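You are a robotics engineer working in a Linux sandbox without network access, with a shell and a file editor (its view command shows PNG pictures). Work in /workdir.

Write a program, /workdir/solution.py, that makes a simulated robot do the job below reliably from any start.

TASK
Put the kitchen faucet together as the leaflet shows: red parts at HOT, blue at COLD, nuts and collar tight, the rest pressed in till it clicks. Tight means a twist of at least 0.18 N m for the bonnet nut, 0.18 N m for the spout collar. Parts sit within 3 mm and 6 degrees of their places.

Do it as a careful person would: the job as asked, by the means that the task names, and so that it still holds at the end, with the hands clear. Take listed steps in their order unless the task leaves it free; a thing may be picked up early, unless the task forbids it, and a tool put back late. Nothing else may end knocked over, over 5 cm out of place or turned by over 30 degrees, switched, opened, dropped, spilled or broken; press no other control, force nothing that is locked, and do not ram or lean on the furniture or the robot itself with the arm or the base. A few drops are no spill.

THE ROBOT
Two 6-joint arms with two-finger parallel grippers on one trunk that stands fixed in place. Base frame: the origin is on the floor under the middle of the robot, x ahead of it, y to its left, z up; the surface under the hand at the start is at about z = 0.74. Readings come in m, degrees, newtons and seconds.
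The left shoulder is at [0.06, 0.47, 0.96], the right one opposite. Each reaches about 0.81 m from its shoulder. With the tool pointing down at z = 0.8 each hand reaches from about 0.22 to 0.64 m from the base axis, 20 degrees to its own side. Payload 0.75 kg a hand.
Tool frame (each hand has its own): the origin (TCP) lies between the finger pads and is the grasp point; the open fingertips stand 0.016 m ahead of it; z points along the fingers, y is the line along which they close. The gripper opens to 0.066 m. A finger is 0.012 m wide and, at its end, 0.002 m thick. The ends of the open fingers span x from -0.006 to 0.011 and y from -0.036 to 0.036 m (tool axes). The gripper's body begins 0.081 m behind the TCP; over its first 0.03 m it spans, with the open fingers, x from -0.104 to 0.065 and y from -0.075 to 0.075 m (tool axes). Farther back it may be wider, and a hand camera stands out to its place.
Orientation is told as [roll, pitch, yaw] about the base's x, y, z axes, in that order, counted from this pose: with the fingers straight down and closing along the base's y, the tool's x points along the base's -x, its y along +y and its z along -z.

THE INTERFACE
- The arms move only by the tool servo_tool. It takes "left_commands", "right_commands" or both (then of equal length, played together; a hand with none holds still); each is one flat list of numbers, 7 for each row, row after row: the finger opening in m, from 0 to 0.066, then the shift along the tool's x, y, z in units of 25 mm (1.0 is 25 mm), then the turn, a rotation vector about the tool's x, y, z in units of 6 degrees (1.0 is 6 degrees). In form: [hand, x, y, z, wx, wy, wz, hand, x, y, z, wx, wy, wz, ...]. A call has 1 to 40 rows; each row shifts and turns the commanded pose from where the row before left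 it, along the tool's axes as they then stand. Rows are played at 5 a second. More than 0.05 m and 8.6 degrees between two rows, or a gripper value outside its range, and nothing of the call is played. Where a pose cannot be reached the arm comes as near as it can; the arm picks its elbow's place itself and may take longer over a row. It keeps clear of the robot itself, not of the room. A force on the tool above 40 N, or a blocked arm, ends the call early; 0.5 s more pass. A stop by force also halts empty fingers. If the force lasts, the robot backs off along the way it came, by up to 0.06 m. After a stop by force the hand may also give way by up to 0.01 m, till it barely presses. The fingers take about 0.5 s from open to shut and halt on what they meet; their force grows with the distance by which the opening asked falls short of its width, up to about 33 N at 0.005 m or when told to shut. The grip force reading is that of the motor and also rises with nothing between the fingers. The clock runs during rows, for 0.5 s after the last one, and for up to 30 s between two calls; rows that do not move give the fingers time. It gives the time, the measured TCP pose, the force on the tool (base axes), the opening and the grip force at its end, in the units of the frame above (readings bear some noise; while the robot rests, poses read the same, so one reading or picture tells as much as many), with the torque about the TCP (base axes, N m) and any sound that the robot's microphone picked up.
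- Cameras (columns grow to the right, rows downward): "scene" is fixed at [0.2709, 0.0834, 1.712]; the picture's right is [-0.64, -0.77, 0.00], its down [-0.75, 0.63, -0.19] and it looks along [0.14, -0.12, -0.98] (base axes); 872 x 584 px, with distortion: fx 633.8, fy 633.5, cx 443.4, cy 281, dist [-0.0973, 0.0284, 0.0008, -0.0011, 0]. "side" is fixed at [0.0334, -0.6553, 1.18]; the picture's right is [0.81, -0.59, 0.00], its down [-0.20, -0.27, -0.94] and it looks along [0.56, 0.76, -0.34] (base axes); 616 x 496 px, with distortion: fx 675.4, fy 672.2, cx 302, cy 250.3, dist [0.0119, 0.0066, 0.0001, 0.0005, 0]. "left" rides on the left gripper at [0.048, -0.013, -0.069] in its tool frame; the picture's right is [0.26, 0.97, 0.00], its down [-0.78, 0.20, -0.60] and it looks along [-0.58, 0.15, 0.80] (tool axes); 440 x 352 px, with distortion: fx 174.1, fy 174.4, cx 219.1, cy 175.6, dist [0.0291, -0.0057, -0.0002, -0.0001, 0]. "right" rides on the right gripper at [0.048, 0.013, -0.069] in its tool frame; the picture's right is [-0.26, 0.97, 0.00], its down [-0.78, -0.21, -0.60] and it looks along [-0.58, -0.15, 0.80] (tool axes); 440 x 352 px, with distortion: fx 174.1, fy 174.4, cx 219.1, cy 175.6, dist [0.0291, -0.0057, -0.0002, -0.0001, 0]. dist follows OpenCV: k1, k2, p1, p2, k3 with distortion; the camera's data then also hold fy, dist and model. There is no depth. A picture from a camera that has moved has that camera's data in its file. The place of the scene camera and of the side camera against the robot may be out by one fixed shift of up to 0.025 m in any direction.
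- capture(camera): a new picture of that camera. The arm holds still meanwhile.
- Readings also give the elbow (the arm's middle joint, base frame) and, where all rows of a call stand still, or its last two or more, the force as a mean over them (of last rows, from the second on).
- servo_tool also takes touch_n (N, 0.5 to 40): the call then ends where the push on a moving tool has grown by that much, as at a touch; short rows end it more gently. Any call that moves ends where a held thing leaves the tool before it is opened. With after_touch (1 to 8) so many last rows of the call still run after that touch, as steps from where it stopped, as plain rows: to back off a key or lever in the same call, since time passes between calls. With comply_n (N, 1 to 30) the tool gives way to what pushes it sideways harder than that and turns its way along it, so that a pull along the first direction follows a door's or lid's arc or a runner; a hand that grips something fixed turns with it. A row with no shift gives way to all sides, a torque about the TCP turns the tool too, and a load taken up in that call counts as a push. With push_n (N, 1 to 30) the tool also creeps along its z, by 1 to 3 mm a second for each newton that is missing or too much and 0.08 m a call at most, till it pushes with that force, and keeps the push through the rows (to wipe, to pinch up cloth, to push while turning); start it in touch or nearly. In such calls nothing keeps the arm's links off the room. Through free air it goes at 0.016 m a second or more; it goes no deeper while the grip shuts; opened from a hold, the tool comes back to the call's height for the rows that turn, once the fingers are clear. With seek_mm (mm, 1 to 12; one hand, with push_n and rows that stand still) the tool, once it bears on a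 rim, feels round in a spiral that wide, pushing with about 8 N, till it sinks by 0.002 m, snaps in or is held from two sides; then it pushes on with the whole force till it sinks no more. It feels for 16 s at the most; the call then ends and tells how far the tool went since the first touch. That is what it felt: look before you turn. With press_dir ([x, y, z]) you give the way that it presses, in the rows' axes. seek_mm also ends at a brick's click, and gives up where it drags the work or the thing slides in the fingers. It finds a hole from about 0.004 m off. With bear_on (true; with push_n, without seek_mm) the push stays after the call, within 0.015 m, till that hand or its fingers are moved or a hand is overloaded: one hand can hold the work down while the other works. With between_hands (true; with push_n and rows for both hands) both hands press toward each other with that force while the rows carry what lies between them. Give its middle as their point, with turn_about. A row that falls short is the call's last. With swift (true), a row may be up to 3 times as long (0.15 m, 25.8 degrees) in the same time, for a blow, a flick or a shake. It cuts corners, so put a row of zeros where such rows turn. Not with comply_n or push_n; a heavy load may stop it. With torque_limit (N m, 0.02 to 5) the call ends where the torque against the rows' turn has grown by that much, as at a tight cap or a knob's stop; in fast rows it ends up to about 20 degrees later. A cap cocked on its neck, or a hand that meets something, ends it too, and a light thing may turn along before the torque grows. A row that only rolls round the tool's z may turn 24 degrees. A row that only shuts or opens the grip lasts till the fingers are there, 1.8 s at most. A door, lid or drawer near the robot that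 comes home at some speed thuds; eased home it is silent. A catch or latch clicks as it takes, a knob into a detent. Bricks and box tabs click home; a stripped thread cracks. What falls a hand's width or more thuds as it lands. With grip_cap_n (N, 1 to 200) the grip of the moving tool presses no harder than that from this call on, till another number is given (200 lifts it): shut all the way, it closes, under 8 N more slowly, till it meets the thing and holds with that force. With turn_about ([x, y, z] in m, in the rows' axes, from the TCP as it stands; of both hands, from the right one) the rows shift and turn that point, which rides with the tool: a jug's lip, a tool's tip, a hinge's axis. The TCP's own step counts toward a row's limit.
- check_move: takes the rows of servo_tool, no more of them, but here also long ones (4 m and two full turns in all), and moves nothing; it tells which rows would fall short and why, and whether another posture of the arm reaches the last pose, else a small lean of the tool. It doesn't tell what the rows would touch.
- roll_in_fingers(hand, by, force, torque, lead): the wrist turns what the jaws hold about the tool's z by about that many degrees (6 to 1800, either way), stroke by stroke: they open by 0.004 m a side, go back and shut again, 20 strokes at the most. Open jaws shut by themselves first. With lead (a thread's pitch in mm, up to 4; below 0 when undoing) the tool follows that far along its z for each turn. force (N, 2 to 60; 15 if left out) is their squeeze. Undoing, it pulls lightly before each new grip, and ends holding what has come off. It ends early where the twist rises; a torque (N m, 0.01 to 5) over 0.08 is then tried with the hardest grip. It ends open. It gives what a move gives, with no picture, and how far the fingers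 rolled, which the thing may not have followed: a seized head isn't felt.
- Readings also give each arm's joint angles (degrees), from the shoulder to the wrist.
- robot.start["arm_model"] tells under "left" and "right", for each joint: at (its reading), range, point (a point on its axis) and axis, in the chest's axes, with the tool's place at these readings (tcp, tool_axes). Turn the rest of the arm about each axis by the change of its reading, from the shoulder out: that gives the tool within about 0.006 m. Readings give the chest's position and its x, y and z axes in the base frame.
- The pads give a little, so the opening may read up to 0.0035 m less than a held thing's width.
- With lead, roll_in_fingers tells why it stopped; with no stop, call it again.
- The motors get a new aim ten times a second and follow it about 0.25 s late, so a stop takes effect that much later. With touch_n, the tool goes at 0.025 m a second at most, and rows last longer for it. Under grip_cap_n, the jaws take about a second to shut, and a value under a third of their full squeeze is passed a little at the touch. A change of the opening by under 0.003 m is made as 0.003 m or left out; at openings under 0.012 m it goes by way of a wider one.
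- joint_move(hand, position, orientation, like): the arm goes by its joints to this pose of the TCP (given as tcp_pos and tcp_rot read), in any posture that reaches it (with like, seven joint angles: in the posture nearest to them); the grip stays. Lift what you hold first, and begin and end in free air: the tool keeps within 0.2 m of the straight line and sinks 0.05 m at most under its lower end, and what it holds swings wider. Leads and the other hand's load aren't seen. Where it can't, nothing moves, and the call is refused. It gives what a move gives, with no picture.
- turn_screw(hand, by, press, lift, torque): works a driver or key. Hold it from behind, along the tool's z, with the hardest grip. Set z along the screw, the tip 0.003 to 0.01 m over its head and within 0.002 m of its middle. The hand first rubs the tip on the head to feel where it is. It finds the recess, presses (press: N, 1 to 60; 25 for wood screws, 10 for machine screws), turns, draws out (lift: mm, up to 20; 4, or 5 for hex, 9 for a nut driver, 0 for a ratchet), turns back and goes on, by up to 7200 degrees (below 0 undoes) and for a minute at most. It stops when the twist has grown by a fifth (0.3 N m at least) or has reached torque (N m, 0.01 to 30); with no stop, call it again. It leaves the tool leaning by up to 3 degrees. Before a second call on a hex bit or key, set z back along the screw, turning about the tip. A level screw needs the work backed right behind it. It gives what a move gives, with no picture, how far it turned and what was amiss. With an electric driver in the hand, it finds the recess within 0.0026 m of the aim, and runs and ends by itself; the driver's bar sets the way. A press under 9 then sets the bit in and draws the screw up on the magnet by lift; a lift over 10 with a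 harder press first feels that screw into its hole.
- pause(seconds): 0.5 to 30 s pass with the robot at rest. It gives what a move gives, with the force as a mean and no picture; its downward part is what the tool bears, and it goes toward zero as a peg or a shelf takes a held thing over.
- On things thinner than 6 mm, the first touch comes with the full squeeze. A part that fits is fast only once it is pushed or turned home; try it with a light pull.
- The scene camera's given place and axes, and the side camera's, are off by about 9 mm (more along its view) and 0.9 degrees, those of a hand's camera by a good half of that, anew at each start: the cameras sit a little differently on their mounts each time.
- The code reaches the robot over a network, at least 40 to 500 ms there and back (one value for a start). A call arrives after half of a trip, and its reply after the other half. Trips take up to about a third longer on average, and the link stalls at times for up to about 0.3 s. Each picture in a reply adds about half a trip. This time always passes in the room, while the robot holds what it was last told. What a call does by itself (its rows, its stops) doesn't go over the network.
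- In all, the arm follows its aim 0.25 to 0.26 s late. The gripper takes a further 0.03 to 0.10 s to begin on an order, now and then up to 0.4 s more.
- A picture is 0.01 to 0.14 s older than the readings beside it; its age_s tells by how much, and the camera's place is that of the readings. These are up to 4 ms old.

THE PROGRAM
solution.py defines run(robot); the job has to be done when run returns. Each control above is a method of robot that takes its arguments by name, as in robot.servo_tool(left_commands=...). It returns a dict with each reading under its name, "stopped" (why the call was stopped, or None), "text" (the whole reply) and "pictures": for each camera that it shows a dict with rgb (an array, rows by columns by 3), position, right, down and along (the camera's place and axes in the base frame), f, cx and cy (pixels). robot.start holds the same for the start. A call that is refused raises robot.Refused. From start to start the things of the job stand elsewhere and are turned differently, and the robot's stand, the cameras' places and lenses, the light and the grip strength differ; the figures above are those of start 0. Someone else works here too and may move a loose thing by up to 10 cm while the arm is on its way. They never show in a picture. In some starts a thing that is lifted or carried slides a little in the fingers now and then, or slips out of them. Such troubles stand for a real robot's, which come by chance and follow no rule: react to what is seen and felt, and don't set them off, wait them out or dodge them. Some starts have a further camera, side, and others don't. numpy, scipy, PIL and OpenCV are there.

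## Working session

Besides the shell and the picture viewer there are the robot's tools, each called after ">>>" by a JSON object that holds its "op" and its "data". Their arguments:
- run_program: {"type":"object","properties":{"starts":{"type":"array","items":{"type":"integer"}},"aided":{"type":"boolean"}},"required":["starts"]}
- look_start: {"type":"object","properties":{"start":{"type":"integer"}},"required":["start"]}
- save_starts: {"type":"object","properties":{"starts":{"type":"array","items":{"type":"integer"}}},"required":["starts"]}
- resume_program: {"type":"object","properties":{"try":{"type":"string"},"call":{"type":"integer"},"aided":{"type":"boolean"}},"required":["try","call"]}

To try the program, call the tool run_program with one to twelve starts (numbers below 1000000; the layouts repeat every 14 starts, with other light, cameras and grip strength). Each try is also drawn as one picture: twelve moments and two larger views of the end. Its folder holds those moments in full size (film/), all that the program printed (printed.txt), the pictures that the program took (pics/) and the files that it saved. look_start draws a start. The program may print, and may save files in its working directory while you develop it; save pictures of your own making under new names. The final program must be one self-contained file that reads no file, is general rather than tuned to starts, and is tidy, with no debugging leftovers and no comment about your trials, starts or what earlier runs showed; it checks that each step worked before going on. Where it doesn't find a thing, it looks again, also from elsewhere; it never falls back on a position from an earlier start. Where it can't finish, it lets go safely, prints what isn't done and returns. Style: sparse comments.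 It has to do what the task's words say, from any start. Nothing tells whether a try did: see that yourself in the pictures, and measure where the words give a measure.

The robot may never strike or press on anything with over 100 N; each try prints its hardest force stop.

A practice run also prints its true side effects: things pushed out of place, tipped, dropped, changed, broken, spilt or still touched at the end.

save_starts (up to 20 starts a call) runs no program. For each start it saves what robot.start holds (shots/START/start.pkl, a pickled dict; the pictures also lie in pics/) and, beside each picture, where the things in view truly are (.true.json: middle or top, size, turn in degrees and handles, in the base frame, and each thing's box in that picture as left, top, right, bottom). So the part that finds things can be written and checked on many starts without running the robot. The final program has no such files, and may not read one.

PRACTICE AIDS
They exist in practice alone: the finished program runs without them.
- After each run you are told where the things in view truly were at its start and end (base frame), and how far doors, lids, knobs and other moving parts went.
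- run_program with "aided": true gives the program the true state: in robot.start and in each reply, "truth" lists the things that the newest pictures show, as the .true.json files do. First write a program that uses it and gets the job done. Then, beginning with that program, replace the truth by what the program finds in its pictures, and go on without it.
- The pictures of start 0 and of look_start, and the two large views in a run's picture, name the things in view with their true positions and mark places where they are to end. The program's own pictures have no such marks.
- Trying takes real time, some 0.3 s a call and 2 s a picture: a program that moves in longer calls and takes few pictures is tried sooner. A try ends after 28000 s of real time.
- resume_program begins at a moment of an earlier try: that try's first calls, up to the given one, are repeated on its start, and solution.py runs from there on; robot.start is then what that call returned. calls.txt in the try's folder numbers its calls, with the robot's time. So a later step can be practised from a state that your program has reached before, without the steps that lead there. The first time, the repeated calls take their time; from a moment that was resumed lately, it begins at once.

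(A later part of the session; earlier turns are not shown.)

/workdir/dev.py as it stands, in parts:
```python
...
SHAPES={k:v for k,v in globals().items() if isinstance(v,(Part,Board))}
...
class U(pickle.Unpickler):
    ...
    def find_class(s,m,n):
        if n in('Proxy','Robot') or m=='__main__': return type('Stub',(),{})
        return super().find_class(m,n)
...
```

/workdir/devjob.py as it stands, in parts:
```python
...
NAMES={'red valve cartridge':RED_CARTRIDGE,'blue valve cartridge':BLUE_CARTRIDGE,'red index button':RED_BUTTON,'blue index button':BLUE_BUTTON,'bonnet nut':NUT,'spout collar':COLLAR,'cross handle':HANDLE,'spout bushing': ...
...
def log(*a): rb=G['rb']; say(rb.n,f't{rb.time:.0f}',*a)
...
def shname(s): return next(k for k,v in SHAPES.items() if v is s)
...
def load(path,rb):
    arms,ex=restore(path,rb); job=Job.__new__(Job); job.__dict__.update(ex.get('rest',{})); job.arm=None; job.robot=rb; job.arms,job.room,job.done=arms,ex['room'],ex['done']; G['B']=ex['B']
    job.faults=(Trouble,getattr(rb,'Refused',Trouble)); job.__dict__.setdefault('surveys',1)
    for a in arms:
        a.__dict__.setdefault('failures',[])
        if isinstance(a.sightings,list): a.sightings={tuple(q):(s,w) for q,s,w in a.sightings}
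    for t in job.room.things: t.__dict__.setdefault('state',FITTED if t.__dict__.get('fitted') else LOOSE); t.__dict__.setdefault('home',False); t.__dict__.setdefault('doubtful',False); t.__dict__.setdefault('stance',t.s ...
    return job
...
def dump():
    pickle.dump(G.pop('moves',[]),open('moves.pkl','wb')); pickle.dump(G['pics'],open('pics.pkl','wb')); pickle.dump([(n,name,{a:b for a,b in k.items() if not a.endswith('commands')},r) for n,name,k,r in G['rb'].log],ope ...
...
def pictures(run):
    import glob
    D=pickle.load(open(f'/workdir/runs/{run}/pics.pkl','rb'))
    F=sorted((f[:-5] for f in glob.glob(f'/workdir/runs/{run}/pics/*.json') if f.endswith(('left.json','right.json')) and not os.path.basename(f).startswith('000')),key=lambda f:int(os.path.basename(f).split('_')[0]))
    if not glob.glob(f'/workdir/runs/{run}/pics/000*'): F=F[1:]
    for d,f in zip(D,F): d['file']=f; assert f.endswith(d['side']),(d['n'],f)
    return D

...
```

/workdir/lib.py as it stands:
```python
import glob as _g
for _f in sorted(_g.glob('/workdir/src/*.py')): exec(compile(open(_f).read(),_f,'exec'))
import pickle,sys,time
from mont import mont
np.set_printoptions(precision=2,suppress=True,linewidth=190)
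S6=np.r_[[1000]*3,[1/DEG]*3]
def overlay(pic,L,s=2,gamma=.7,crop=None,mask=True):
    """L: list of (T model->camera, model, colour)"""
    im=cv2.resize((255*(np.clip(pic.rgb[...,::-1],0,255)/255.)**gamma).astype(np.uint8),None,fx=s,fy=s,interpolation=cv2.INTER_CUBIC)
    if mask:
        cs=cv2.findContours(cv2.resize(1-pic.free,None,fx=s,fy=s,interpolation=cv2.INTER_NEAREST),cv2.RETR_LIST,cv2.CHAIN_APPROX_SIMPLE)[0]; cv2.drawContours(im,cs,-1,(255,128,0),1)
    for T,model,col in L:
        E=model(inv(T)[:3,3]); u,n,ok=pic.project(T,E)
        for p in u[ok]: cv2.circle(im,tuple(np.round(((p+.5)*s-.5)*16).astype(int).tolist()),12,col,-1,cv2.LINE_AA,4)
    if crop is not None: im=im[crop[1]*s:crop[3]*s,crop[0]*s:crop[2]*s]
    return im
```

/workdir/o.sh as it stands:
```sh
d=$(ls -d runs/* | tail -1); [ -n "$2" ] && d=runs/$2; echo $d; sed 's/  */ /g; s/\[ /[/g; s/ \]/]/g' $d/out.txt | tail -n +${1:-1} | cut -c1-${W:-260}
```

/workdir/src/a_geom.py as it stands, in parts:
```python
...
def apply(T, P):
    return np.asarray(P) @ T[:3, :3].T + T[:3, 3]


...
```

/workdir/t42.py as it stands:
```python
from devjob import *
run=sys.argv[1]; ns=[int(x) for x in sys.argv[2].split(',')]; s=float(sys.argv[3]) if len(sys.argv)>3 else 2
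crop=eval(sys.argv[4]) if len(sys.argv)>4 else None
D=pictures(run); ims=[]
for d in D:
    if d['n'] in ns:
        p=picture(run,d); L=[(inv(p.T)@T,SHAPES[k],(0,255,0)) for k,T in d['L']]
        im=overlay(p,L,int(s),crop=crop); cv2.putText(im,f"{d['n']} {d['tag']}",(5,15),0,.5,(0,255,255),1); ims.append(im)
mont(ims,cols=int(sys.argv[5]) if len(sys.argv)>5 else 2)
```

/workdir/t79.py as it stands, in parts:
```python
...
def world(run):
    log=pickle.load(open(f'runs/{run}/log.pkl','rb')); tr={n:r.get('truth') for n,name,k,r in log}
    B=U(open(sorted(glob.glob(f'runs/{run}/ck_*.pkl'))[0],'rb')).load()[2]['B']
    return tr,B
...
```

```bash
cd /workdir; cat > t87.py <<'E'
import pickle,glob,sys
for f in sorted(glob.glob('runs/%s*/log.pkl'%(sys.argv[1] if len(sys.argv)>1 else '0[34]'))):
    last=None; out=[]
    for n,name,k,r in pickle.load(open(f,'rb')):
        v=[(x,y) for x,y in r.items() if 'hardest' in x]
        if v and v!=last: out.append((n,[(x[8:18],y) for x,y in v])); last=v
    if out: print(f[5:-8],out)
E
python t87.py; grep -h "  locate" runs/03[5-9]*/out.txt runs/04*/out.txt | sed 's/.* d \[\([^]]*\)\].*/\1/' | awk '{y=($3<0?-$3:$3); d=sqrt($1*$1+$2*$2); if(y>11 && d<8) print}' | head -20; cat runs/043_start100/printed.txt | tail -5
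```

```text
043_start100 [(964, [('press of b', '47 N')]), (971, [('press of b', '84 N')])]
043_start104 [(715, [('press of b', '44 N')])]
-6.8 1.0 -90.7
-2.9 -3.5 91.1
-4.7 2.2 -90.3
done 11
```

```bash
cd /workdir; W=200 sh o.sh 1 043_start107 | grep -v "TRUTH\|way " | cut -d' ' -f1,3- | awk '$1>=60 && $1<=125' | head -50; echo ...; W=200 sh o.sh 1 043_start107 | grep -v "TRUTH\|way " | cut -d' ' -f1,3- | awk '/pick right spout \[/{p=1} /STEP 7/{p=0} p' | tail -32
```

```text
60 push 0 r F[1.0 1.6 3.6] Mz -0.10 w 25.1 foot[-0.5 0.0 -4.0] tilt[0.1 0.1] 
61 push 0 r F[-1.4 -1.4 3.0] Mz 0.04 w 25.1 foot[0.1 0.4 -17.2] tilt[0.1 0.3] 
62 push 4 r F[-6.3 -5.9 3.5] Mz -0.05 w 25.1 foot[-0.4 -0.7 -20.5] tilt[0.2 0.3] 
63 push 8 r F[-0.5 0.6 10.0] Mz -0.07 w 25.1 foot[-0.3 -0.6 -20.6] tilt[0.2 0.3] 
64 push 12 r F[9.8 8.5 14.8] Mz 0.09 w 25.1 foot[-0.3 -0.8 -20.6] tilt[0.2 0.4] 
65 push 16 r F[8.9 8.7 15.4] Mz 0.14 w 25.1 foot[-0.3 -1.0 -20.6] tilt[0.1 0.3] 
66 push 0 r F[-4.7 -5.2 3.2] Mz 0.06 w 25.1 foot[-0.4 -0.7 -20.6] tilt[0.1 0.3] 
69 CHECK spout bushing reg[0.0 0.2 -0.1] rise -0.7 q 0.65 yaw 59.9 | true-est [-0.4 -0.1 0.0] yaw 60 tilt 0
69 STEP 1 red cartridge cpu 47
69 pick left red cartridge [-94.4 256.6 744.1] az -32 lean 10 strain 0.1
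72 locate reg- q 0.63 s 83 alt [6.8] d [-0.3 1.0 0.0] | true-est [1.1 -0.8 -0.0] yaw -2 tilt 0
74 locate reg- q 0.62 s 81 alt [] d [0.6 0.0 0.0] | true-est [0.5 -0.8 -0.0] yaw -2 tilt 0
76 locate reg- q 0.55 s 71 alt [] d [-0.2 -0.0 -0.0] | true-est [0.7 -0.8 -0.1] yaw -2 tilt 0
78 grip l F[-2.7 0.8 1.8] Mz 0.03 w 14.6 32.4 
81 inspect reg- q 0.60 s 50 d [-1.5 0.2 -0.9 0.2 -0.2 0.0] w 14.6 foot[-94.0 157.3 -51.5] tilt[0.3 -0.1] | true-est [1.5 -1.0 -0.5] yaw -2 tilt 2
83 inspect-SLID reg[0.1 -0.1 0.1] q 0.47 s 34 d [1.2 -0.2 -0.3 -0.5 -18.3 -0.0] w 14.6 foot[7.1 -4.7 18.0] tilt[-12.7 12.0] | true-est [-6.6 7.0 -3.0] yaw -14 tilt 2
83 TROUBLE red cartridge: the left hand can't reach [0. 0.1 0.88]
84 push 0 l F[1.6 0.1 -4.7] Mz -0.03 w 14.6 foot[6.5 -4.7 51.2] tilt[-12.7 12.0] 
86 inspect reg[0.7 0.0 0.5] q 0.44 s 33 d [-0.3 0.0 0.2 -0.2 0.0 -0.0] w 14.6 foot[-1.5 -0.2 15.3] tilt[0.3 -0.3] | true-est [-0.0 -1.6 -4.3] yaw 89 tilt 19
92 inspect reg[-0.3 0.0 -0.1] q 0.35 s 26 d [-0.1 0.0 0.0 0.0 -0.1 0.0] w 14.6 foot[3.2 -2.1 2.5] tilt[-0.6 0.4] | true-est [-0.7 -1.6 -4.5] yaw 89 tilt 20
96 inspect reg[-0.1 0.1 0.0] q 0.39 s 29 d [0.1 -0.0 -0.1 0.0 0.0 -0.0] w 14.6 foot[0.3 -0.1 3.4] tilt[-0.1 0.1] | true-est [0.2 -1.6 -4.4] yaw 89 tilt 20
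97 push 0 l F[-8.8 7.4 5.0] Mz -0.08 w 14.6 foot[0.5 -0.1 -0.6] tilt[0.0 0.2] 
98 push 3 l F[-7.8 6.8 5.5] Mz -0.03 w 14.6 foot[0.1 0.6 -0.7] tilt[0.1 -0.0] 
100 SEEK it sank and bears again, or is held from l F[15.1 -10.7 3.1] Mz -0.02 w 14.6 foot[4.8 8.5 -7.1] tilt[1.3 -1.5] []
101 push 0 l F[8.2 -2.8 10.8] Mz -0.08 w 14.6 foot[5.4 7.7 -7.1] tilt[-0.6 -0.2] 
102 push 4 l F[1.9 2.3 20.1] Mz -0.21 w 14.6 foot[5.7 7.5 -7.4] tilt[-0.8 -0.1] 
103 push 8 l F[4.0 1.2 24.8] Mz -0.20 w 14.7 foot[5.9 7.5 -7.5] tilt[-0.9 -0.0] 
104 push 12 l F[-0.9 4.1 27.8] Mz 0.02 w 14.6 foot[5.9 7.6 -7.6] tilt[-0.8 -0.1] 
105 push 16 l F[-5.3 9.1 30.4] Mz -0.18 w 14.6 foot[6.0 8.0 -7.6] tilt[-0.9 -0.0] 
106 push 20 l F[-14.5 14.5 30.9] Mz -0.03 w 14.6 foot[5.9 8.0 -7.7] tilt[-0.8 0.0] 
107 push 0 l F[-10.5 9.7 1.1] Mz 0.00 w 14.6 foot[4.9 8.4 -7.1] tilt[-0.1 -0.5] 
108 push 0 l F[-11.6 10.0 0.8] Mz 0.02 w 14.6 foot[5.0 8.3 -7.0] tilt[-0.1 -0.5] 
109 push 0 l F[-2.2 2.8 -4.2] Mz -0.05 w 14.6 foot[1.9 1.5 8.5] tilt[-0.3 -0.2] 
110 inspect reg[0.0 0.0 0.0] q 0.48 s 36 d [0.2 0.2 -0.5 0.1 -0.1 0.0] w 14.6 foot[1.7 1.5 8.9] tilt[-0.4 -0.2] | true-est [-0.2 -1.2 -4.9] yaw 89 tilt 20
116 inspect reg[0.2 -0.1 0.1] q 0.42 s 31 d [0.0 0.0 -0.2 0.1 0.1 0.0] w 14.6 foot[-1.2 -0.0 -0.1] tilt[-0.0 -0.2] | true-est [-0.2 -1.7 -4.9] yaw 89 tilt 20
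121 inspect reg[-0.1 -0.1 -0.0] q 0.44 s 32 d [0.1 -0.0 -0.1 -0.1 0.1 -0.0] w 14.6 foot[-0.0 0.4 1.1] tilt[0.1 -0.1] | true-est [0.5 -2.1 -5.1] yaw 89 tilt 20
122 push 0 l F[9.0 -6.0 9.8] Mz -0.03 w 14.6 foot[0.4 -0.0 -0.5] tilt[-0.1 0.3] 
123 push 3 l F[0.2 0.6 4.1] Mz -0.07 w 14.6 foot[0.2 0.1 -0.5] tilt[-0.1 0.3] 
125 SEEK l F[5.1 -4.3 -0.7] Mz -0.03 w 14.6 foot[-3.9 2.6 0.6] tilt[-1.2 0.4] []
...
861 pick right spout [37.0 -188.0 742.1] az 95 lean 45 strain 3.2
864 locate reg[0.9 0.1 0.1] q 0.70 s 87 alt [] d [-0.1 -1.5 -0.7] | true-est [-0.1 -0.7 -0.1] yaw 5 tilt 1
867 locate reg- q 0.71 s 71 alt [] d [0.3 -0.5 -0.5] | true-est [-0.4 -0.2 -0.1] yaw 5 tilt 1
869 locate reg- q 0.61 s 51 alt [] d [0.1 -0.5 -2.4] | true-est [-0.6 0.3 -0.0] yaw 5 tilt 1
873 grip r F[7.1 2.0 0.0] Mz 0.07 w 17.1 32.9 
877 inspect reg[-0.1 0.1 -0.1] q 0.66 s 64 d [-1.9 0.0 -2.4 -0.2 -0.1 0.3] w 17.1 foot[35.3 -91.9 -31.3] tilt[-0.9 -0.1] yaw 1.3 | true-est [0.7 1.3 -2.7] yaw 5 tilt 1
882 inspect reg[0.7 -0.2 -0.4] q 0.52 s 283 d [-0.0 -0.0 1.1 -1.1 0.0 -1.5] w 17.1 foot[2.2 -1.2 28.8] tilt[-0.2 0.8] yaw 2.3 | true-est [2.7 2.0 -0.8] yaw 4 tilt 1
890 inspect reg[-0.4 0.2 -0.0] q 0.49 s 268 d [0.3 -0.1 0.1 3.5 -0.3 3.6] w 17.1 foot[-0.3 -0.2 18.5] tilt[-0.4 0.2] yaw -4.4 | true-est [2.3 1.1 -0.5] yaw 2 tilt 1
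898 inspect-SLID reg[-0.1 0.1 -0.0] q 0.60 s 324 d [0.0 0.1 -0.7 -3.4 -0.3 -3.3] w 17.1 foot[1.2 -0.6 19.3] tilt[-0.1 0.0] yaw 5.2 | true-est [2.4 1.4 -0.3] yaw 7 tilt 1
906 inspect reg[-0.1 0.0 -0.0] q 0.49 s 267 d [-0.0 -0.0 0.7 0.2 0.2 0.1] w 17.1 foot[2.8 0.6 19.1] tilt[-0.4 0.4] yaw -0.2 | true-est [1.2 1.2 -0.1] yaw 2 tilt 1
911 push 0 r F[4.5 2.6 3.3] Mz 0.05 w 17.1 foot[1.8 1.0 13.4] tilt[-0.5 -0.2] yaw -0.2 
912 push 3 r F[-6.1 -3.4 0.1] Mz -0.03 w 17.1 foot[-0.3 -1.5 9.8] tilt[0.2 0.4] yaw -0.3 
913 push 0 r F[-2.1 -1.9 3.1] Mz 0.01 w 17.1 foot[0.4 -1.2 -22.7] tilt[-0.1 0.6] yaw 0.5 
916 inspect reg[-0.1 -0.0 0.0] q 0.49 s 222 d [1.0 0.1 0.4 -0.3 -0.2 0.2] w 17.1 foot[-0.2 -1.5 -23.7] tilt[0.2 0.4] yaw 0.5 | true-est [3.2 1.4 -0.3] yaw 1 tilt 1
923 inspect reg[-0.0 -0.0 -0.0] q 0.50 s 226 d [0.1 -0.2 1.4 1.5 0.0 1.7] w 17.1 foot[0.3 0.4 -24.0] tilt[0.2 0.6] yaw -1.2 | true-est [2.7 1.4 1.0] yaw 2 tilt 2
924 push 4 r F[-4.2 -1.1 3.9] Mz -0.09 w 17.3 foot[0.3 0.5 -26.8] tilt[-0.1 -0.1] yaw -0.1 
925 push 8 r F[-10.0 -5.2 8.8] Mz -0.01 w 17.1 foot[0.1 0.3 -26.9] tilt[0.3 -0.1] yaw -0.1 
926 push 12 r F[-7.2 -5.0 13.1] Mz -0.07 w 17.1 foot[0.1 0.3 -27.1] tilt[0.1 -0.1] yaw 0.2 
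927 push 16 r F[-3.0 -2.6 15.7] Mz 0.12 w 17.1 foot[-0.2 -0.1 -28.1] tilt[0.1 0.0] yaw 0.2 snap
928 push 0 r F[6.8 2.8 6.7] Mz 0.06 w 17.1 foot[-0.3 0.3 -28.2] tilt[0.1 -0.1] yaw 0.2 
931 CHECK spout reg- rise -1.0 q 0.71 yaw 2.4 | true-est [2.0 -0.2 0.0] yaw 3 tilt 0
```

```bash
cd /workdir; rm -f v/*.png; python t42.py 043_start107 81,83,86,92 4 "(140,60,320,230)" 4; cp v/a.png /tmp/c1.png; cat t78.py; python - <<'E'
import pickle
D=pickle.load(open('/workdir/runs/043_start107/pics.pkl','rb'))
print([(d['n'],d['side'][0]) for d in D if 876<d['n']<932])
E
```

```text
from t77 import *
for run in sys.argv[1:]:
    o=[]
    for d,p,T,t in own_views(run):
        if not (abs(T[1,3])<.03 and t['foot_top_z'][0]<.835):
            s=SPOUT.slip(p,inv(p.T)@T); o.append(f"{d['n']}: {(T[2,3]-t['foot_top_z'][0])*1000:.1f}>{(T[2,3]+s-t['foot_top_z'][0])*1000:.1f}")
    print(run,'  '.join(o))
[(877, 'r'), (880, 'r'), (881, 'l'), (888, 'r'), (889, 'l'), (896, 'r'), (897, 'l'), (904, 'r'), (905, 'l'), (914, 'r'), (915, 'l'), (921, 'r'), (922, 'l'), (931, 'r')]
```

View /tmp/c1.png

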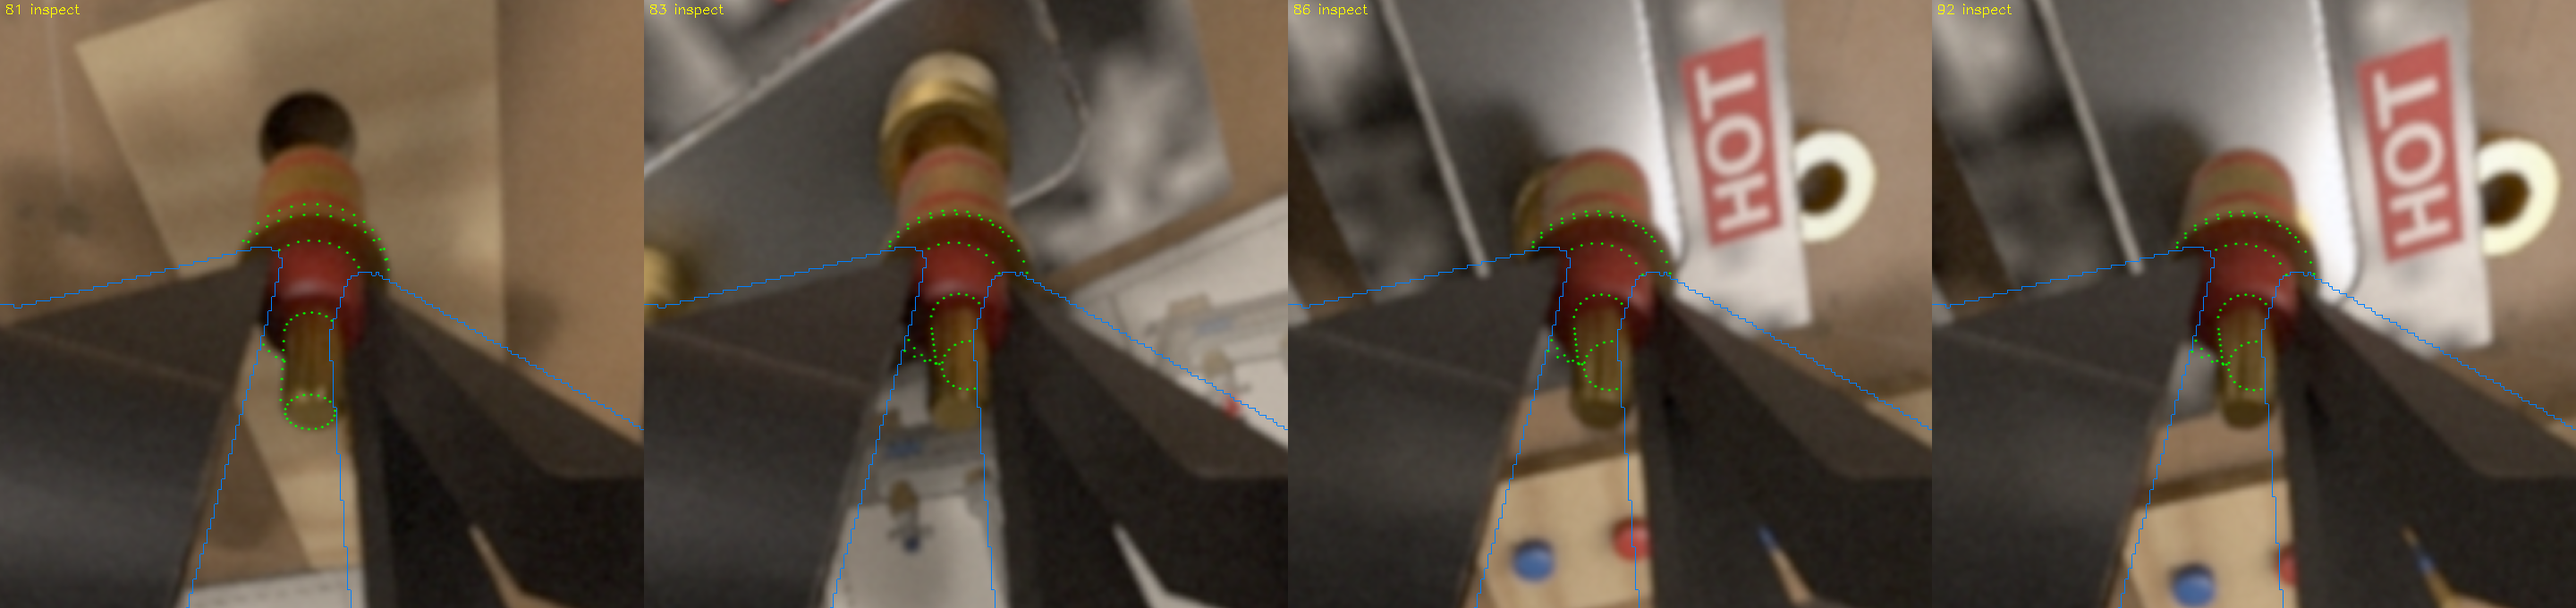

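```bash
cd /workdir; cat > t88.py <<'E'
from devjob import *
import glob,types
def episodes(run):
    D=pictures(run); Lg={n:r for n,name,k,r in pickle.load(open(f'runs/{run}/log.pkl','rb'))}
    B=None
    for f in sorted(glob.glob(f'runs/{run}/ck_*.pkl')):
        try: B=U(open(f,'rb')).load()[2]['B']; break
        except Exception as e: pass
    E=[]; last=None
    for d in D:
        if d['tag']=='inspect' and d['held'] is not None and d['L'] and isinstance(SHAPES[d['L'][-1][0]],Part) and 'SPOUT' not in d['L'][-1][0]:
            sh=SHAPES[d['L'][-1][0]]
            if last!='inspect': E.append((sh,[]))
            T=d['T']@inv(d['eye'])@d['held']
            c=[t for t in Lg[d['n']].get('truth') or [] if NAMES.get(t['name']) is sh]
            t=min(c,key=lambda t:norm(apply(B,t['centre'])-T[:3,3])) if c else None
            E[-1][1].append((d,(apply(B,t['centre']),t['tilt']) if t else None))
        last=d['tag']
    return E
if __name__=='__main__':
    out=[]
    for r in sorted(glob.glob('runs/03[3-9]_start*')+glob.glob('runs/043_start*')):
        run=r[5:]
        try: E=episodes(run)
        except Exception as e: print(run,'skip',repr(e)[:80]); continue
        out+=[(run,shname(sh),L) for sh,L in E]
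    pickle.dump(out,open('/tmp/eps.pkl','wb')); print(len(out),sum(len(e[2]) for e in out))
E
python t88.py; grep -h "inspect-SLID" runs/03[3-9]*/out.txt runs/04*/out.txt | grep -v " s [12][0-9][0-9] \| s 3[0-9][0-9] " | sed 's/  */ /g' | cut -d' ' -f1,4- | sed 's/reg[^q]*q/q/; s/foot\[[^]]*\]//' | cut -c1-150
```

```text
463 1615
807 q 0.54 s 53 d [-3.1 -0.1 5.5 0.1 -13.8 0.1] w 25.5  tilt[-9.4 -10.0] yaw 0.4 | true-est [-5.2 -5.2 -6.4] yaw 1 tilt 13
813 q 0.57 s 56 d [2.4 0.1 -3.8 -0.0 1.5 -1.2] w 25.5  tilt[0.9 1.1] yaw 0.6 | true-est [0.5 -0.1 -0.2] yaw -1 tilt 1
790 q 0.57 s 60 d [5.0 0.3 -5.3 -0.2 16.3 0.6] w 25.1  tilt[-13.9 -7.9] yaw -17.3 | true-est [-4.1 -2.1 -15.0] yaw -15 tilt 16
854 q 0.64 s 66 d [-4.4 -0.1 2.4 -0.1 -8.5 -0.1] w 25.4  tilt[-7.7 -2.9] yaw 62.5 | true-est [-4.9 -2.0 -1.2] yaw -27 tilt 5
608 q 0.54 s 55 d [-1.9 0.0 -0.3 -0.0 2.0 -0.1] w 27.6  tilt[1.7 1.9] yaw 78.3 | true-est [2.3 1.6 -1.6] yaw -12 tilt 1
760 q 0.63 s 66 d [-0.7 -0.0 2.4 0.1 -6.9 0.8] w 26.1  tilt[-4.9 4.8] yaw 179.0 | true-est [-0.9 1.6 -4.6] yaw 88 tilt 7
602 q 0.57 s 60 d [-3.7 0.1 2.8 -0.2 -9.5 -1.1] w 25.5  tilt[-7.0 -5.9] yaw -5.5 | true-est [-2.4 -2.6 -5.3] yaw -6 tilt 8
727 q 0.69 s 71 d [1.5 -0.1 -1.7 0.2 -1.3 0.7] w 26.8  tilt[0.4 0.8] yaw 12.2 | true-est [0.7 0.5 -1.9] yaw 14 tilt 2
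758 q 0.55 s 55 d [0.1 -0.0 0.7 -0.2 -11.2 -0.9] w 25.5  tilt[-10.6 -2.1] yaw 59.2 | true-est [-3.1 -1.2 -6.6] yaw 57 tilt 9
692 q 0.61 s 59 d [-3.6 0.1 1.2 -0.5 -1.0 -1.2] w 27.8  tilt[-0.3 0.1] yaw 16.0 | true-est [-0.5 0.9 -0.8] yaw 14 tilt 0
725 q 0.62 s 63 d [-2.6 0.1 -1.0 0.5 -1.8 1.3] w 25.7  tilt[-0.5 -1.4] yaw 20.8 | true-est [0.9 0.4 -4.8] yaw 23 tilt 4
62 q 0.48 s 36 d [0.1 0.1 -0.2 -0.0 0.6 0.0] w 25.9  tilt[0.9 0.7] | true-est [-0.2 0.3 0.5] yaw -63 tilt 0
210 q 0.54 s 42 d [-0.4 -0.3 -0.5 -0.1 2.8 0.1] w 39.4  tilt[2.4 2.4] | true-est [-0.5 -0.5 -0.6] yaw 9 tilt 1
806 q 0.65 s 65 d [-1.3 -0.0 1.7 0.3 -7.7 1.3] w 28.5  tilt[-4.9 5.0] yaw -91.1 | true-est [-2.3 3.5 -4.8] yaw 268 tilt 6
812 q 0.69 s 70 d [-1.3 0.2 3.2 0.2 -5.6 0.7] w 27.5  tilt[-4.3 4.3] yaw -90.3 | true-est [-3.4 3.7 -0.8] yaw 269 tilt 5
957 q 0.83 s 19 d [1.6 0.1 -2.6 -0.0 -0.3 0.0] w 17.3  tilt[-0.4 -1.0] | true-est [0.9 -1.3 -2.0] yaw 31 tilt 2
59 q 0.67 s 49 d [1.9 0.1 -6.2 -0.0 -3.0 0.0] w 25.2  tilt[2.2 -1.8] | true-est [-6.3 -5.2 -5.6] yaw 6 tilt 2
102 q 0.51 s 37 d [-0.2 -0.1 0.2 -0.1 -0.7 -0.0] w 25.2  tilt[-0.1 -0.5] | true-est [-16.3 4.4 -2.6] yaw -54 tilt 0
130 q 0.50 s 36 d [-0.1 -0.0 1.6 0.0 3.5 -0.0] w 24.8  tilt[1.6 3.5] | true-est [-14.7 4.2 -2.2] yaw -38 tilt 1
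163 q 0.45 s 32 d [0.1 0.0 -0.4 0.0 2.7 -0.0] w 24.8  tilt[1.4 2.6] | true-est [-15.8 4.7 -2.1] yaw -36 tilt 0
175 q 0.46 s 33 d [-0.2 -0.0 0.1 0.1 2.4 -0.1] w 24.8  tilt[1.4 2.5] | true-est [-15.7 4.0 -2.4] yaw -35 tilt 1
222 q 0.38 s 27 d [-1.3 -0.1 2.6 -0.1 7.5 0.0] w 24.8  tilt[6.8 3.3] | true-est [-16.6 5.4 0.1] yaw -62 tilt 2
228 q 0.45 s 31 d [0.6 -0.1 -2.0 0.0 -3.4 0.1] w 24.8  tilt[-2.9 -2.0] | true-est [-19.8 6.4 -1.6] yaw -62 tilt 6
239 q 0.42 s 28 d [-0.0 -0.0 -0.3 0.1 2.8 -0.1] w 24.8  tilt[2.5 1.6] | true-est [-17.7 6.5 -0.9] yaw -61 tilt 1
284 q 0.36 s 24 d [0.1 0.0 -0.6 -0.0 2.0 0.0] w 24.8  tilt[1.6 1.6] | true-est [-17.6 5.0 -0.5] yaw -46 tilt 1
332 q 0.47 s 32 d [-1.3 0.0 1.3 0.0 2.7 0.1] w 24.8  tilt[0.6 2.2] | true-est [-16.8 0.3 -3.4] yaw -17 tilt 1
363 q 0.52 s 30 d [-1.6 0.1 -3.9 0.0 8.3 0.0] w 24.8  tilt[2.3 8.2] | true-est [-15.2 5.1 -7.6] yaw -16 tilt 1
425 q 0.52 s 32 d [4.6 -0.0 -4.4 -0.2 1.5 0.2] w 24.8  tilt[2.2 0.5] | true-est [-12.3 9.1 -2.4] yaw -89 tilt 2
491 q 0.55 s 33 d [-0.8 0.0 0.9 0.1 -0.9 -0.1] w 24.8  tilt[-1.2 0.1] | true-est [-18.4 10.5 -3.3] yaw -73 tilt 0
586 q 0.54 s 30 d [-1.0 0.1 0.7 0.0 -1.1 -0.1] w 24.8  tilt[0.4 -0.7] | true-est [-15.3 -7.9 -8.5] yaw 32 tilt 3
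123 q 0.84 s 75 d [2.5 0.3 15.2 -0.3 0.3 0.1] w 7.0  tilt[0.2 -0.4] | true-est [-0.3 0.0 0.3] yaw 16 tilt 1
896 q 0.55 s 57 d [-0.8 -0.0 2.4 0.1 -11.4 0.5] w 25.3  tilt[-7.7 -7.3] yaw -90.1 | true-est [-1.9 -2.4 -6.9] yaw 268 tilt 10
63 q 0.46 s 34 d [-0.4 0.0 0.3 -0.0 1.9 -0.1] w 25.4  tilt[1.1 1.3] | true-est [0.8 0.2 -0.1] yaw -40 tilt 0
790 q 0.56 s 57 d [-4.8 -0.0 0.9 -0.1 -3.1 -0.3] w 27.1  tilt[-1.1 2.2] yaw 77.5 | true-est [-1.9 4.1 -1.7] yaw -13 tilt 1
145 q 0.61 s 56 d [-0.5 0.0 -2.7 -0.1 0.6 0.0] w 14.3  tilt[0.7 -0.6] | true-est [-0.5 -1.0 0.3] yaw 0 tilt 0
810 q 0.58 s 63 d [-3.1 0.1 3.3 0.2 -12.1 0.5] w 25.7  tilt[-9.1 7.3] yaw 95.2 | true-est [-5.4 3.8 -4.4] yaw 5 tilt 9
848 q 0.65 s 67 d [-1.2 0.0 1.7 -0.2 -14.0 -0.9] w 25.4  tilt[-11.2 -6.9] yaw 76.3 | true-est [-3.7 -3.1 -7.2] yaw -13 tilt 12
962 q 0.73 s 16 d [2.5 0.0 -3.7 -0.0 0.1 -0.0] w 17.7  tilt[0.0 0.4] | true-est [-0.1 -1.3 -9.6] yaw -43 tilt 37
753 q 0.59 s 62 d [-0.1 -0.1 -0.1 0.6 -1.8 1.6] w 27.3  tilt[-0.5 -1.3] yaw 30.9 | true-est [-0.5 -1.0 -0.6] yaw 32 tilt 2
751 q 0.55 s 57 d [0.5 0.0 -0.7 -0.1 -5.3 -0.6] w 25.7  tilt[-3.9 -3.5] yaw 0.7 | true-est [1.3 -0.1 -6.2] yaw -1 tilt 7
55 q 0.50 s 38 d [-1.0 -0.1 1.5 0.1 1.2 -0.1] w 25.6  tilt[1.3 1.1] | true-est [0.1 -0.1 0.8] yaw -38 tilt 1
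918 q 0.51 s 51 d [-4.1 -0.0 -1.6 -0.3 0.7 -1.0] w 27.0  tilt[0.6 -0.8] yaw 15.8 | true-est [2.3 -0.8 -3.9] yaw 14 tilt 2
695 q 0.64 s 62 d [6.7 0.3 6.6 0.4 6.7 0.2] w 17.3  tilt[-0.7 7.3] yaw -2.0 | true-est [1.1 15.3 -3.3] yaw 2 tilt 8
57 q 0.48 s 36 d [-1.4 -0.1 1.9 0.0 1.1 -0.0] w 24.8  tilt[1.7 1.6] | true-est [-0.8 -0.3 0.4] yaw 63 tilt 1
186 q 0.59 s 44 d [0.4 0.1 -0.7 -0.1 1.3 0.1] w 40.3  tilt[0.7 -0.9] | true-est [2.4 -1.6 -2.2] yaw 7 tilt 0
978 q 0.67 s 17 d [-1.8 -0.3 3.3 0.1 0.0 -0.1] w 17.1  tilt[0.1 0.1] | true-est [-1.2 -1.8 3.3] yaw 1 tilt 0
765 q 0.69 s 70 d [1.1 -0.1 -1.9 -0.8 -0.9 -3.1] w 27.0  tilt[-0.4 0.7] yaw 2.8 | true-est [2.4 -1.2 -3.5] yaw -89 tilt 2
802 q 0.62 s 65 d [-4.0 0.1 2.8 -0.2 -8.9 -1.3] w 25.7  tilt[-7.6 -4.6] yaw -12.4 | true-est [-2.7 -2.0 -4.0] yaw -14 tilt 7
912 q 0.72 s 21 d [4.2 0.1 4.1 -0.0 0.1 -0.0] w 17.0  tilt[-7.9 -36.8] | true-est [-1.0 -5.8 3.0] yaw 209 tilt 180
65 q 0.51 s 39 d [-0.9 -0.2 1.6 0.1 0.8 -0.0] w 25.7  tilt[0.1 0.0] | true-est [-1.2 -0.5 0.6] yaw -36 tilt 1
145 q 0.66 s 75 d [1.2 -0.3 3.3 0.1 1.4 -0.2] w 14.3  tilt[1.5 -0.4] | true-est [0.3 -0.1 -0.1] yaw -89 tilt 1
326 q 0.78 s 69 d [0.5 -0.0 1.2 -0.1 3.6 0.0] w 34.6  tilt[2.8 -2.6] | true-est [0.3 -0.4 -1.8] yaw 23 tilt 3
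807 q 0.63 s 66 d [-2.5 -0.0 -0.3 0.3 -4.3 1.3] w 25.7  tilt[-0.7 -3.9] yaw 29.4 | true-est [0.6 -0.4 -4.8] yaw 33 tilt 6
401 q 0.70 s 66 d [0.1 0.0 0.4 -0.0 0.7 -0.0] w 34.5  tilt[0.7 -1.0] | true-est [1.1 -0.6 -1.3] yaw -22 tilt 1
808 q 0.68 s 70 d [-1.7 0.1 1.7 -0.1 -6.3 -0.4] w 25.8  tilt[-4.9 -3.6] yaw -11.8 | true-est [-3.2 -2.2 -1.0] yaw -12 tilt 4
53 q 0.51 s 38 d [-0.4 0.1 0.5 0.0 1.9 -0.1] w 25.1  tilt[1.3 1.7] | true-est [0.6 1.3 -0.1] yaw 60 tilt 0
681 q 0.61 s 64 d [-4.6 -0.2 2.6 0.3 -5.8 0.6] w 26.2  tilt[-4.9 -3.1] yaw -13.7 | true-est [-3.8 -2.6 -2.0] yaw -12 tilt 4
61 q 0.49 s 35 d [-0.2 0.0 0.1 0.0 1.7 -0.1] w 25.1  tilt[1.6 1.6] | true-est [1.2 1.1 -0.2] yaw -46 tilt 1
784 q 0.54 s 55 d [-0.5 -0.1 -1.6 -0.3 -3.0 -0.4] w 27.3  tilt[-2.7 -0.9] yaw -119.6 | true-est [0.1 0.1 -3.1] yaw 240 tilt 4
821 q 0.64 s 66 d [-0.3 -0.0 1.1 -0.2 -3.4 -0.4] w 25.7  tilt[-1.9 -2.1] yaw 90.8 | true-est [0.7 -0.2 -3.6] yaw 89 tilt 4
59 q 0.48 s 36 d [-1.2 -0.1 1.5 0.1 1.4 -0.1] w 26.0  tilt[0.7 0.9] | true-est [-0.2 -0.7 -0.0] yaw -30 tilt 1
732 q 0.60 s 63 d [0.2 0.0 -1.8 -1.0 -4.2 -1.7] w 29.5  tilt[-2.6 3.0] yaw 1.7 | true-est [-0.7 0.9 -1.0] yaw -1 tilt 0
762 q 0.69 s 67 d [-0.8 0.3 -1.1 0.5 -1.8 1.6] w 26.4  tilt[-0.7 -1.7] yaw 21.5 | true-est [0.9 0.0 -2.4] yaw 24 tilt 2
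57 q 0.54 s 40 d [0.0 0.0 -0.2 0.0 2.1 -0.0] w 26.0  tilt[1.6 1.3] | true-est [0.8 -0.2 -0.1] yaw -60 tilt 1
178 q 0.57 s 44 d [2.2 0.0 -2.4 0.2 3.2 -0.1] w 39.6  tilt[1.5 2.0] | true-est [1.2 1.6 -2.0] yaw 10 tilt 1
492 q 0.64 s 59 d [0.2 0.0 -2.2 0.2 -2.9 -0.1] w 37.2  tilt[-2.1 -1.9] | true-est [1.3 0.4 -2.1] yaw 3 tilt 0
879 q 0.82 s 19 d [0.8 0.2 -2.1 -0.0 -0.1 0.0] w 17.2  tilt[-0.5 -0.1] | true-est [0.1 -1.0 1.0] yaw -30 tilt 1
50 q 0.47 s 34 d [-1.7 0.0 2.1 0.0 0.7 -0.0] w 25.1  tilt[1.0 -0.1] | true-est [0.1 0.4 1.0] yaw 5 tilt 0
182 q 0.65 s 49 d [-1.0 -0.2 -2.2 -0.2 -2.1 0.2] w 40.2  tilt[-1.3 0.3] | true-est [1.7 -1.5 -2.0] yaw 22 tilt 0
779 q 0.52 s 52 d [0.9 0.2 -1.7 -0.4 -7.0 -1.9] w 25.8  tilt[-4.9 -4.6] yaw 2.2 | true-est [0.7 0.4 -6.0] yaw 1 tilt 6
56 q 0.50 s 38 d [-1.0 -0.1 1.5 0.1 0.6 -0.0] w 25.1  tilt[0.4 0.6] | true-est [0.4 -0.6 0.7] yaw 61 tilt 0
772 q 0.60 s 61 d [-0.3 0.2 0.7 0.1 -0.2 0.6] w 27.6  tilt[0.2 -0.3] yaw 89.4 | true-est [0.7 -0.1 -0.3] yaw 88 tilt 0
830 q 0.62 s 63 d [-1.3 -0.1 1.1 0.1 -4.9 0.0] w 25.5  tilt[-3.3 -3.2] yaw 89.9 | true-est [1.0 0.3 -4.6] yaw -1 tilt 5
71 q 0.49 s 37 d [0.2 0.0 0.4 -0.1 1.8 -0.0] w 26.0  tilt[1.4 1.6] | true-est [0.7 0.8 -0.3] yaw -60 tilt 1
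799 q 0.69 s 70 d [-2.1 0.1 2.3 0.1 -4.7 -0.1] w 25.6  tilt[-3.5 3.3] yaw -179.8 | true-est [-0.6 1.8 -3.1] yaw 180 tilt 4
865 q 0.79 s 15 d [2.1 -0.2 -3.7 0.0 0.0 0.0] w 17.2  tilt[0.1 0.3] | true-est [2.7 -1.7 -2.6] yaw -30 tilt 1
807 q 0.68 s 71 d [-3.6 -0.1 0.4 -0.1 -2.3 -0.2] w 27.0  tilt[-1.2 1.9] yaw -11.0 | true-est [-0.5 3.8 -1.4] yaw -12 tilt 0
856 q 0.50 s 55 d [-4.3 -0.3 6.2 -0.2 -6.3 0.3] w 25.7  tilt[-3.6 -4.4] yaw -0.2 | true-est [-4.0 -4.3 1.1] yaw 1 tilt 2
879 q 0.56 s 59 d [2.2 0.0 -2.6 -0.2 -7.4 -1.6] w 25.0  tilt[-5.3 -5.2] yaw 1.4 | true-est [-1.1 -1.8 -4.5] yaw 1 tilt 7
707 q 0.60 s 61 d [-0.6 -0.0 1.0 0.3 -6.3 1.6] w 25.8  tilt[-3.3 5.3] yaw 73.6 | true-est [-0.7 -0.1 -5.3] yaw -17 tilt 7
727 q 0.83 s 17 d [1.4 -0.1 -2.4 0.0 -0.1 -0.0] w 17.3  tilt[-0.1 0.3] | true-est [0.8 0.2 -2.9] yaw -3 tilt 0
939 q 0.50 s 45 d [5.9 0.2 1.3 -0.3 -0.8 -0.6] w 21.1  tilt[-0.2 0.7] yaw 15.4 | true-est [1.7 -1.5 -2.2] yaw -72 tilt 3
57 q 0.50 s 37 d [-1.1 -0.1 1.9 0.1 0.4 -0.0] w 25.2  tilt[0.3 0.4] | true-est [-1.4 -0.7 1.5] yaw -42 tilt 1
989 q 0.56 s 58 d [-3.1 0.0 6.0 0.1 -18.9 0.4] w 26.1  tilt[-10.3 -15.1] yaw 10.4 | true-est [-5.0 -9.3 -9.6] yaw 11 tilt 15
1069 q 0.52 s 53 d [-1.3 -0.2 1.8 -0.1 -0.2 0.1] w 26.1  tilt[-0.6 -0.2] yaw 0.6 | true-est [1.2 0.9 -3.5] yaw 0 tilt 4
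1094 q 0.52 s 47 d [1.4 -0.1 5.5 0.0 -10.0 -0.3] w 21.0  tilt[-7.1 -7.2] yaw 0.2 | true-est [-2.3 -2.8 -3.5] yaw -1 tilt 5
1107 q 0.61 s 55 d [0.5 0.0 0.6 0.1 4.3 0.4] w 21.0  tilt[2.8 2.7] yaw -0.6 | true-est [0.8 1.0 -2.9] yaw -1 tilt 4
1173 q 0.71 s 17 d [0.5 -0.1 5.4 0.0 -0.1 -0.0] w 17.1  tilt[0.2 -0.3] | true-est [0.3 -0.4 1.3] yaw 269 tilt 0
52 q 0.54 s 42 d [-0.6 -0.1 2.3 0.2 1.2 -0.1] w 26.0  tilt[1.2 1.5] | true-est [-0.6 -0.6 0.0] yaw -31 tilt 2
148 q 0.71 s 70 d [-1.9 -0.0 0.2 -0.1 2.0 -0.0] w 14.5  tilt[0.9 2.0] | true-est [0.9 -0.4 -0.8] yaw -46 tilt 1
479 q 0.86 s 80 d [0.2 0.1 -0.3 -0.0 0.4 0.0] w 34.5  tilt[0.4 0.3] | true-est [0.6 -0.6 -0.1] yaw -20 tilt 1
745 q 0.60 s 62 d [-2.1 0.2 3.3 0.0 -9.5 0.6] w 25.5  tilt[-6.7 6.7] yaw -0.9 | true-est [-3.1 3.2 -4.7] yaw 270 tilt 9
52 q 0.49 s 37 d [-0.2 0.0 2.0 -0.0 -2.6 -0.0] w 25.0  tilt[-2.4 1.0] | true-est [0.5 -0.5 1.6] yaw 3 tilt 0
629 q 0.63 s 66 d [-0.3 -0.0 0.5 0.1 -12.4 0.4] w 25.7  tilt[-10.0 -6.9] yaw -9.5 | true-est [-3.1 -2.0 -8.2] yaw -8 tilt 12
770 q 0.63 s 67 d [-0.9 0.1 1.8 0.2 -6.4 0.5] w 26.5  tilt[-4.3 4.4] yaw 89.4 | true-est [-1.7 2.1 -3.0] yaw 89 tilt 5
55 q 0.45 s 33 d [-0.6 -0.1 2.1 0.1 1.6 -0.1] w 26.0  tilt[1.4 1.2] | true-est [0.1 -0.4 0.4] yaw -30 tilt 1
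619 q 0.60 s 61 d [0.1 0.0 0.5 -0.4 -2.8 -1.4] w 27.6  tilt[-2.1 -1.4] yaw 85.0 | true-est [-1.3 -0.9 -0.4] yaw -6 tilt 2
740 q 0.67 s 65 d [-0.9 -0.1 1.4 -0.3 -3.4 -1.0] w 26.6  tilt[-1.8 2.4] yaw 91.1 | true-est [-0.8 2.1 -1.4] yaw 91 tilt 3
773 q 0.61 s 60 d [0.1 0.4 0.2 0.4 -1.3 0.7] w 26.5  tilt[-0.9 0.0] yaw 54.9 | true-est [-0.1 -0.3 -0.7] yaw 57 tilt 1
62 q 0.53 s 40 d [-1.2 -0.2 1.9 0.1 1.0 -0.0] w 26.0  tilt[0.6 0.8] | true-est [-0.8 -1.5 1.2] yaw -30 tilt 0
153 q 0.67 s 57 d [-1.6 0.3 -1.3 0.1 -4.9 -0.2] w 14.4  tilt[-2.3 -4.1] | true-est [-0.7 -2.0 -1.4] yaw -16 tilt 2
889 q 0.96 s 20 d [-0.7 0.1 -2.4 -0.0 -0.3 0.0] w 17.3  tilt[0.0 -0.3] | true-est [0.1 0.0 -2.0] yaw 0 tilt 1
83 q 0.47 s 34 d [1.2 -0.2 -0.3 -0.5 -18.3 -0.0] w 14.6  tilt[-12.7 12.0] | true-est [-6.6 7.0 -3.0] yaw -14 tilt 2
162 q 0.51 s 42 d [-0.9 -0.1 -0.5 -0.2 17.0 -0.0] w 14.6  tilt[8.0 -14.5] | true-est [5.0 -7.4 -5.6] yaw -30 tilt 19
848 q 0.92 s 17 d [1.3 -0.0 -3.4 0.0 0.0 0.0] w 17.3  tilt[0.2 0.0] | true-est [1.8 -1.4 -3.1] yaw -3 tilt 0
56 q 0.51 s 38 d [-1.7 -0.1 1.8 -0.0 1.2 0.0] w 25.2  tilt[1.3 0.1] | true-est [2.1 0.8 0.6] yaw 3 tilt 1
650 q 0.67 s 67 d [-1.5 -0.1 2.2 0.3 -3.8 0.8] w 26.5  tilt[-1.9 -3.0] yaw 14.3 | true-est [-1.8 -2.9 1.2] yaw 14 tilt 1
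605 q 0.57 s 58 d [0.6 0.1 0.1 -0.1 -5.7 -0.7] w 25.7  tilt[-3.7 -4.0] yaw 6.0 | true-est [-0.9 -1.4 -3.3] yaw 4 tilt 5
766 q 0.61 s 62 d [-0.1 -0.0 1.1 0.1 -6.2 -0.1] w 26.3  tilt[-3.5 4.2] yaw 90.3 | true-est [-0.3 1.3 -3.4] yaw 89 tilt 5
795 q 0.67 s 70 d [-3.6 -0.1 4.2 0.0 -7.6 0.5] w 25.7  tilt[-6.1 -3.8] yaw 75.7 | true-est [-4.3 -4.0 0.5] yaw -14 tilt 3
797 q 0.63 s 64 d [1.3 -0.0 -1.7 -0.0 2.6 -0.9] w 25.7  tilt[1.7 2.3] yaw 90.5 | true-est [1.3 -0.1 -3.2] yaw 0 tilt 4
56 q 0.66 s 51 d [-1.3 0.0 1.0 0.1 -2.1 -0.0] w 26.1  tilt[0.6 -1.8] | true-est [0.2 -1.8 -0.5] yaw 4 tilt 1
58 q 0.51 s 39 d [-0.0 -0.0 1.0 0.0 3.9 -0.0] w 26.1  tilt[3.7 4.1] | true-est [0.1 -0.1 -0.5] yaw -30 tilt 4
799 q 0.52 s 53 d [-3.4 -0.0 4.3 0.1 -10.0 0.7] w 26.1  tilt[-7.0 -6.9] yaw -1.6 | true-est [-5.7 -6.1 -2.3] yaw -1 tilt 6
```

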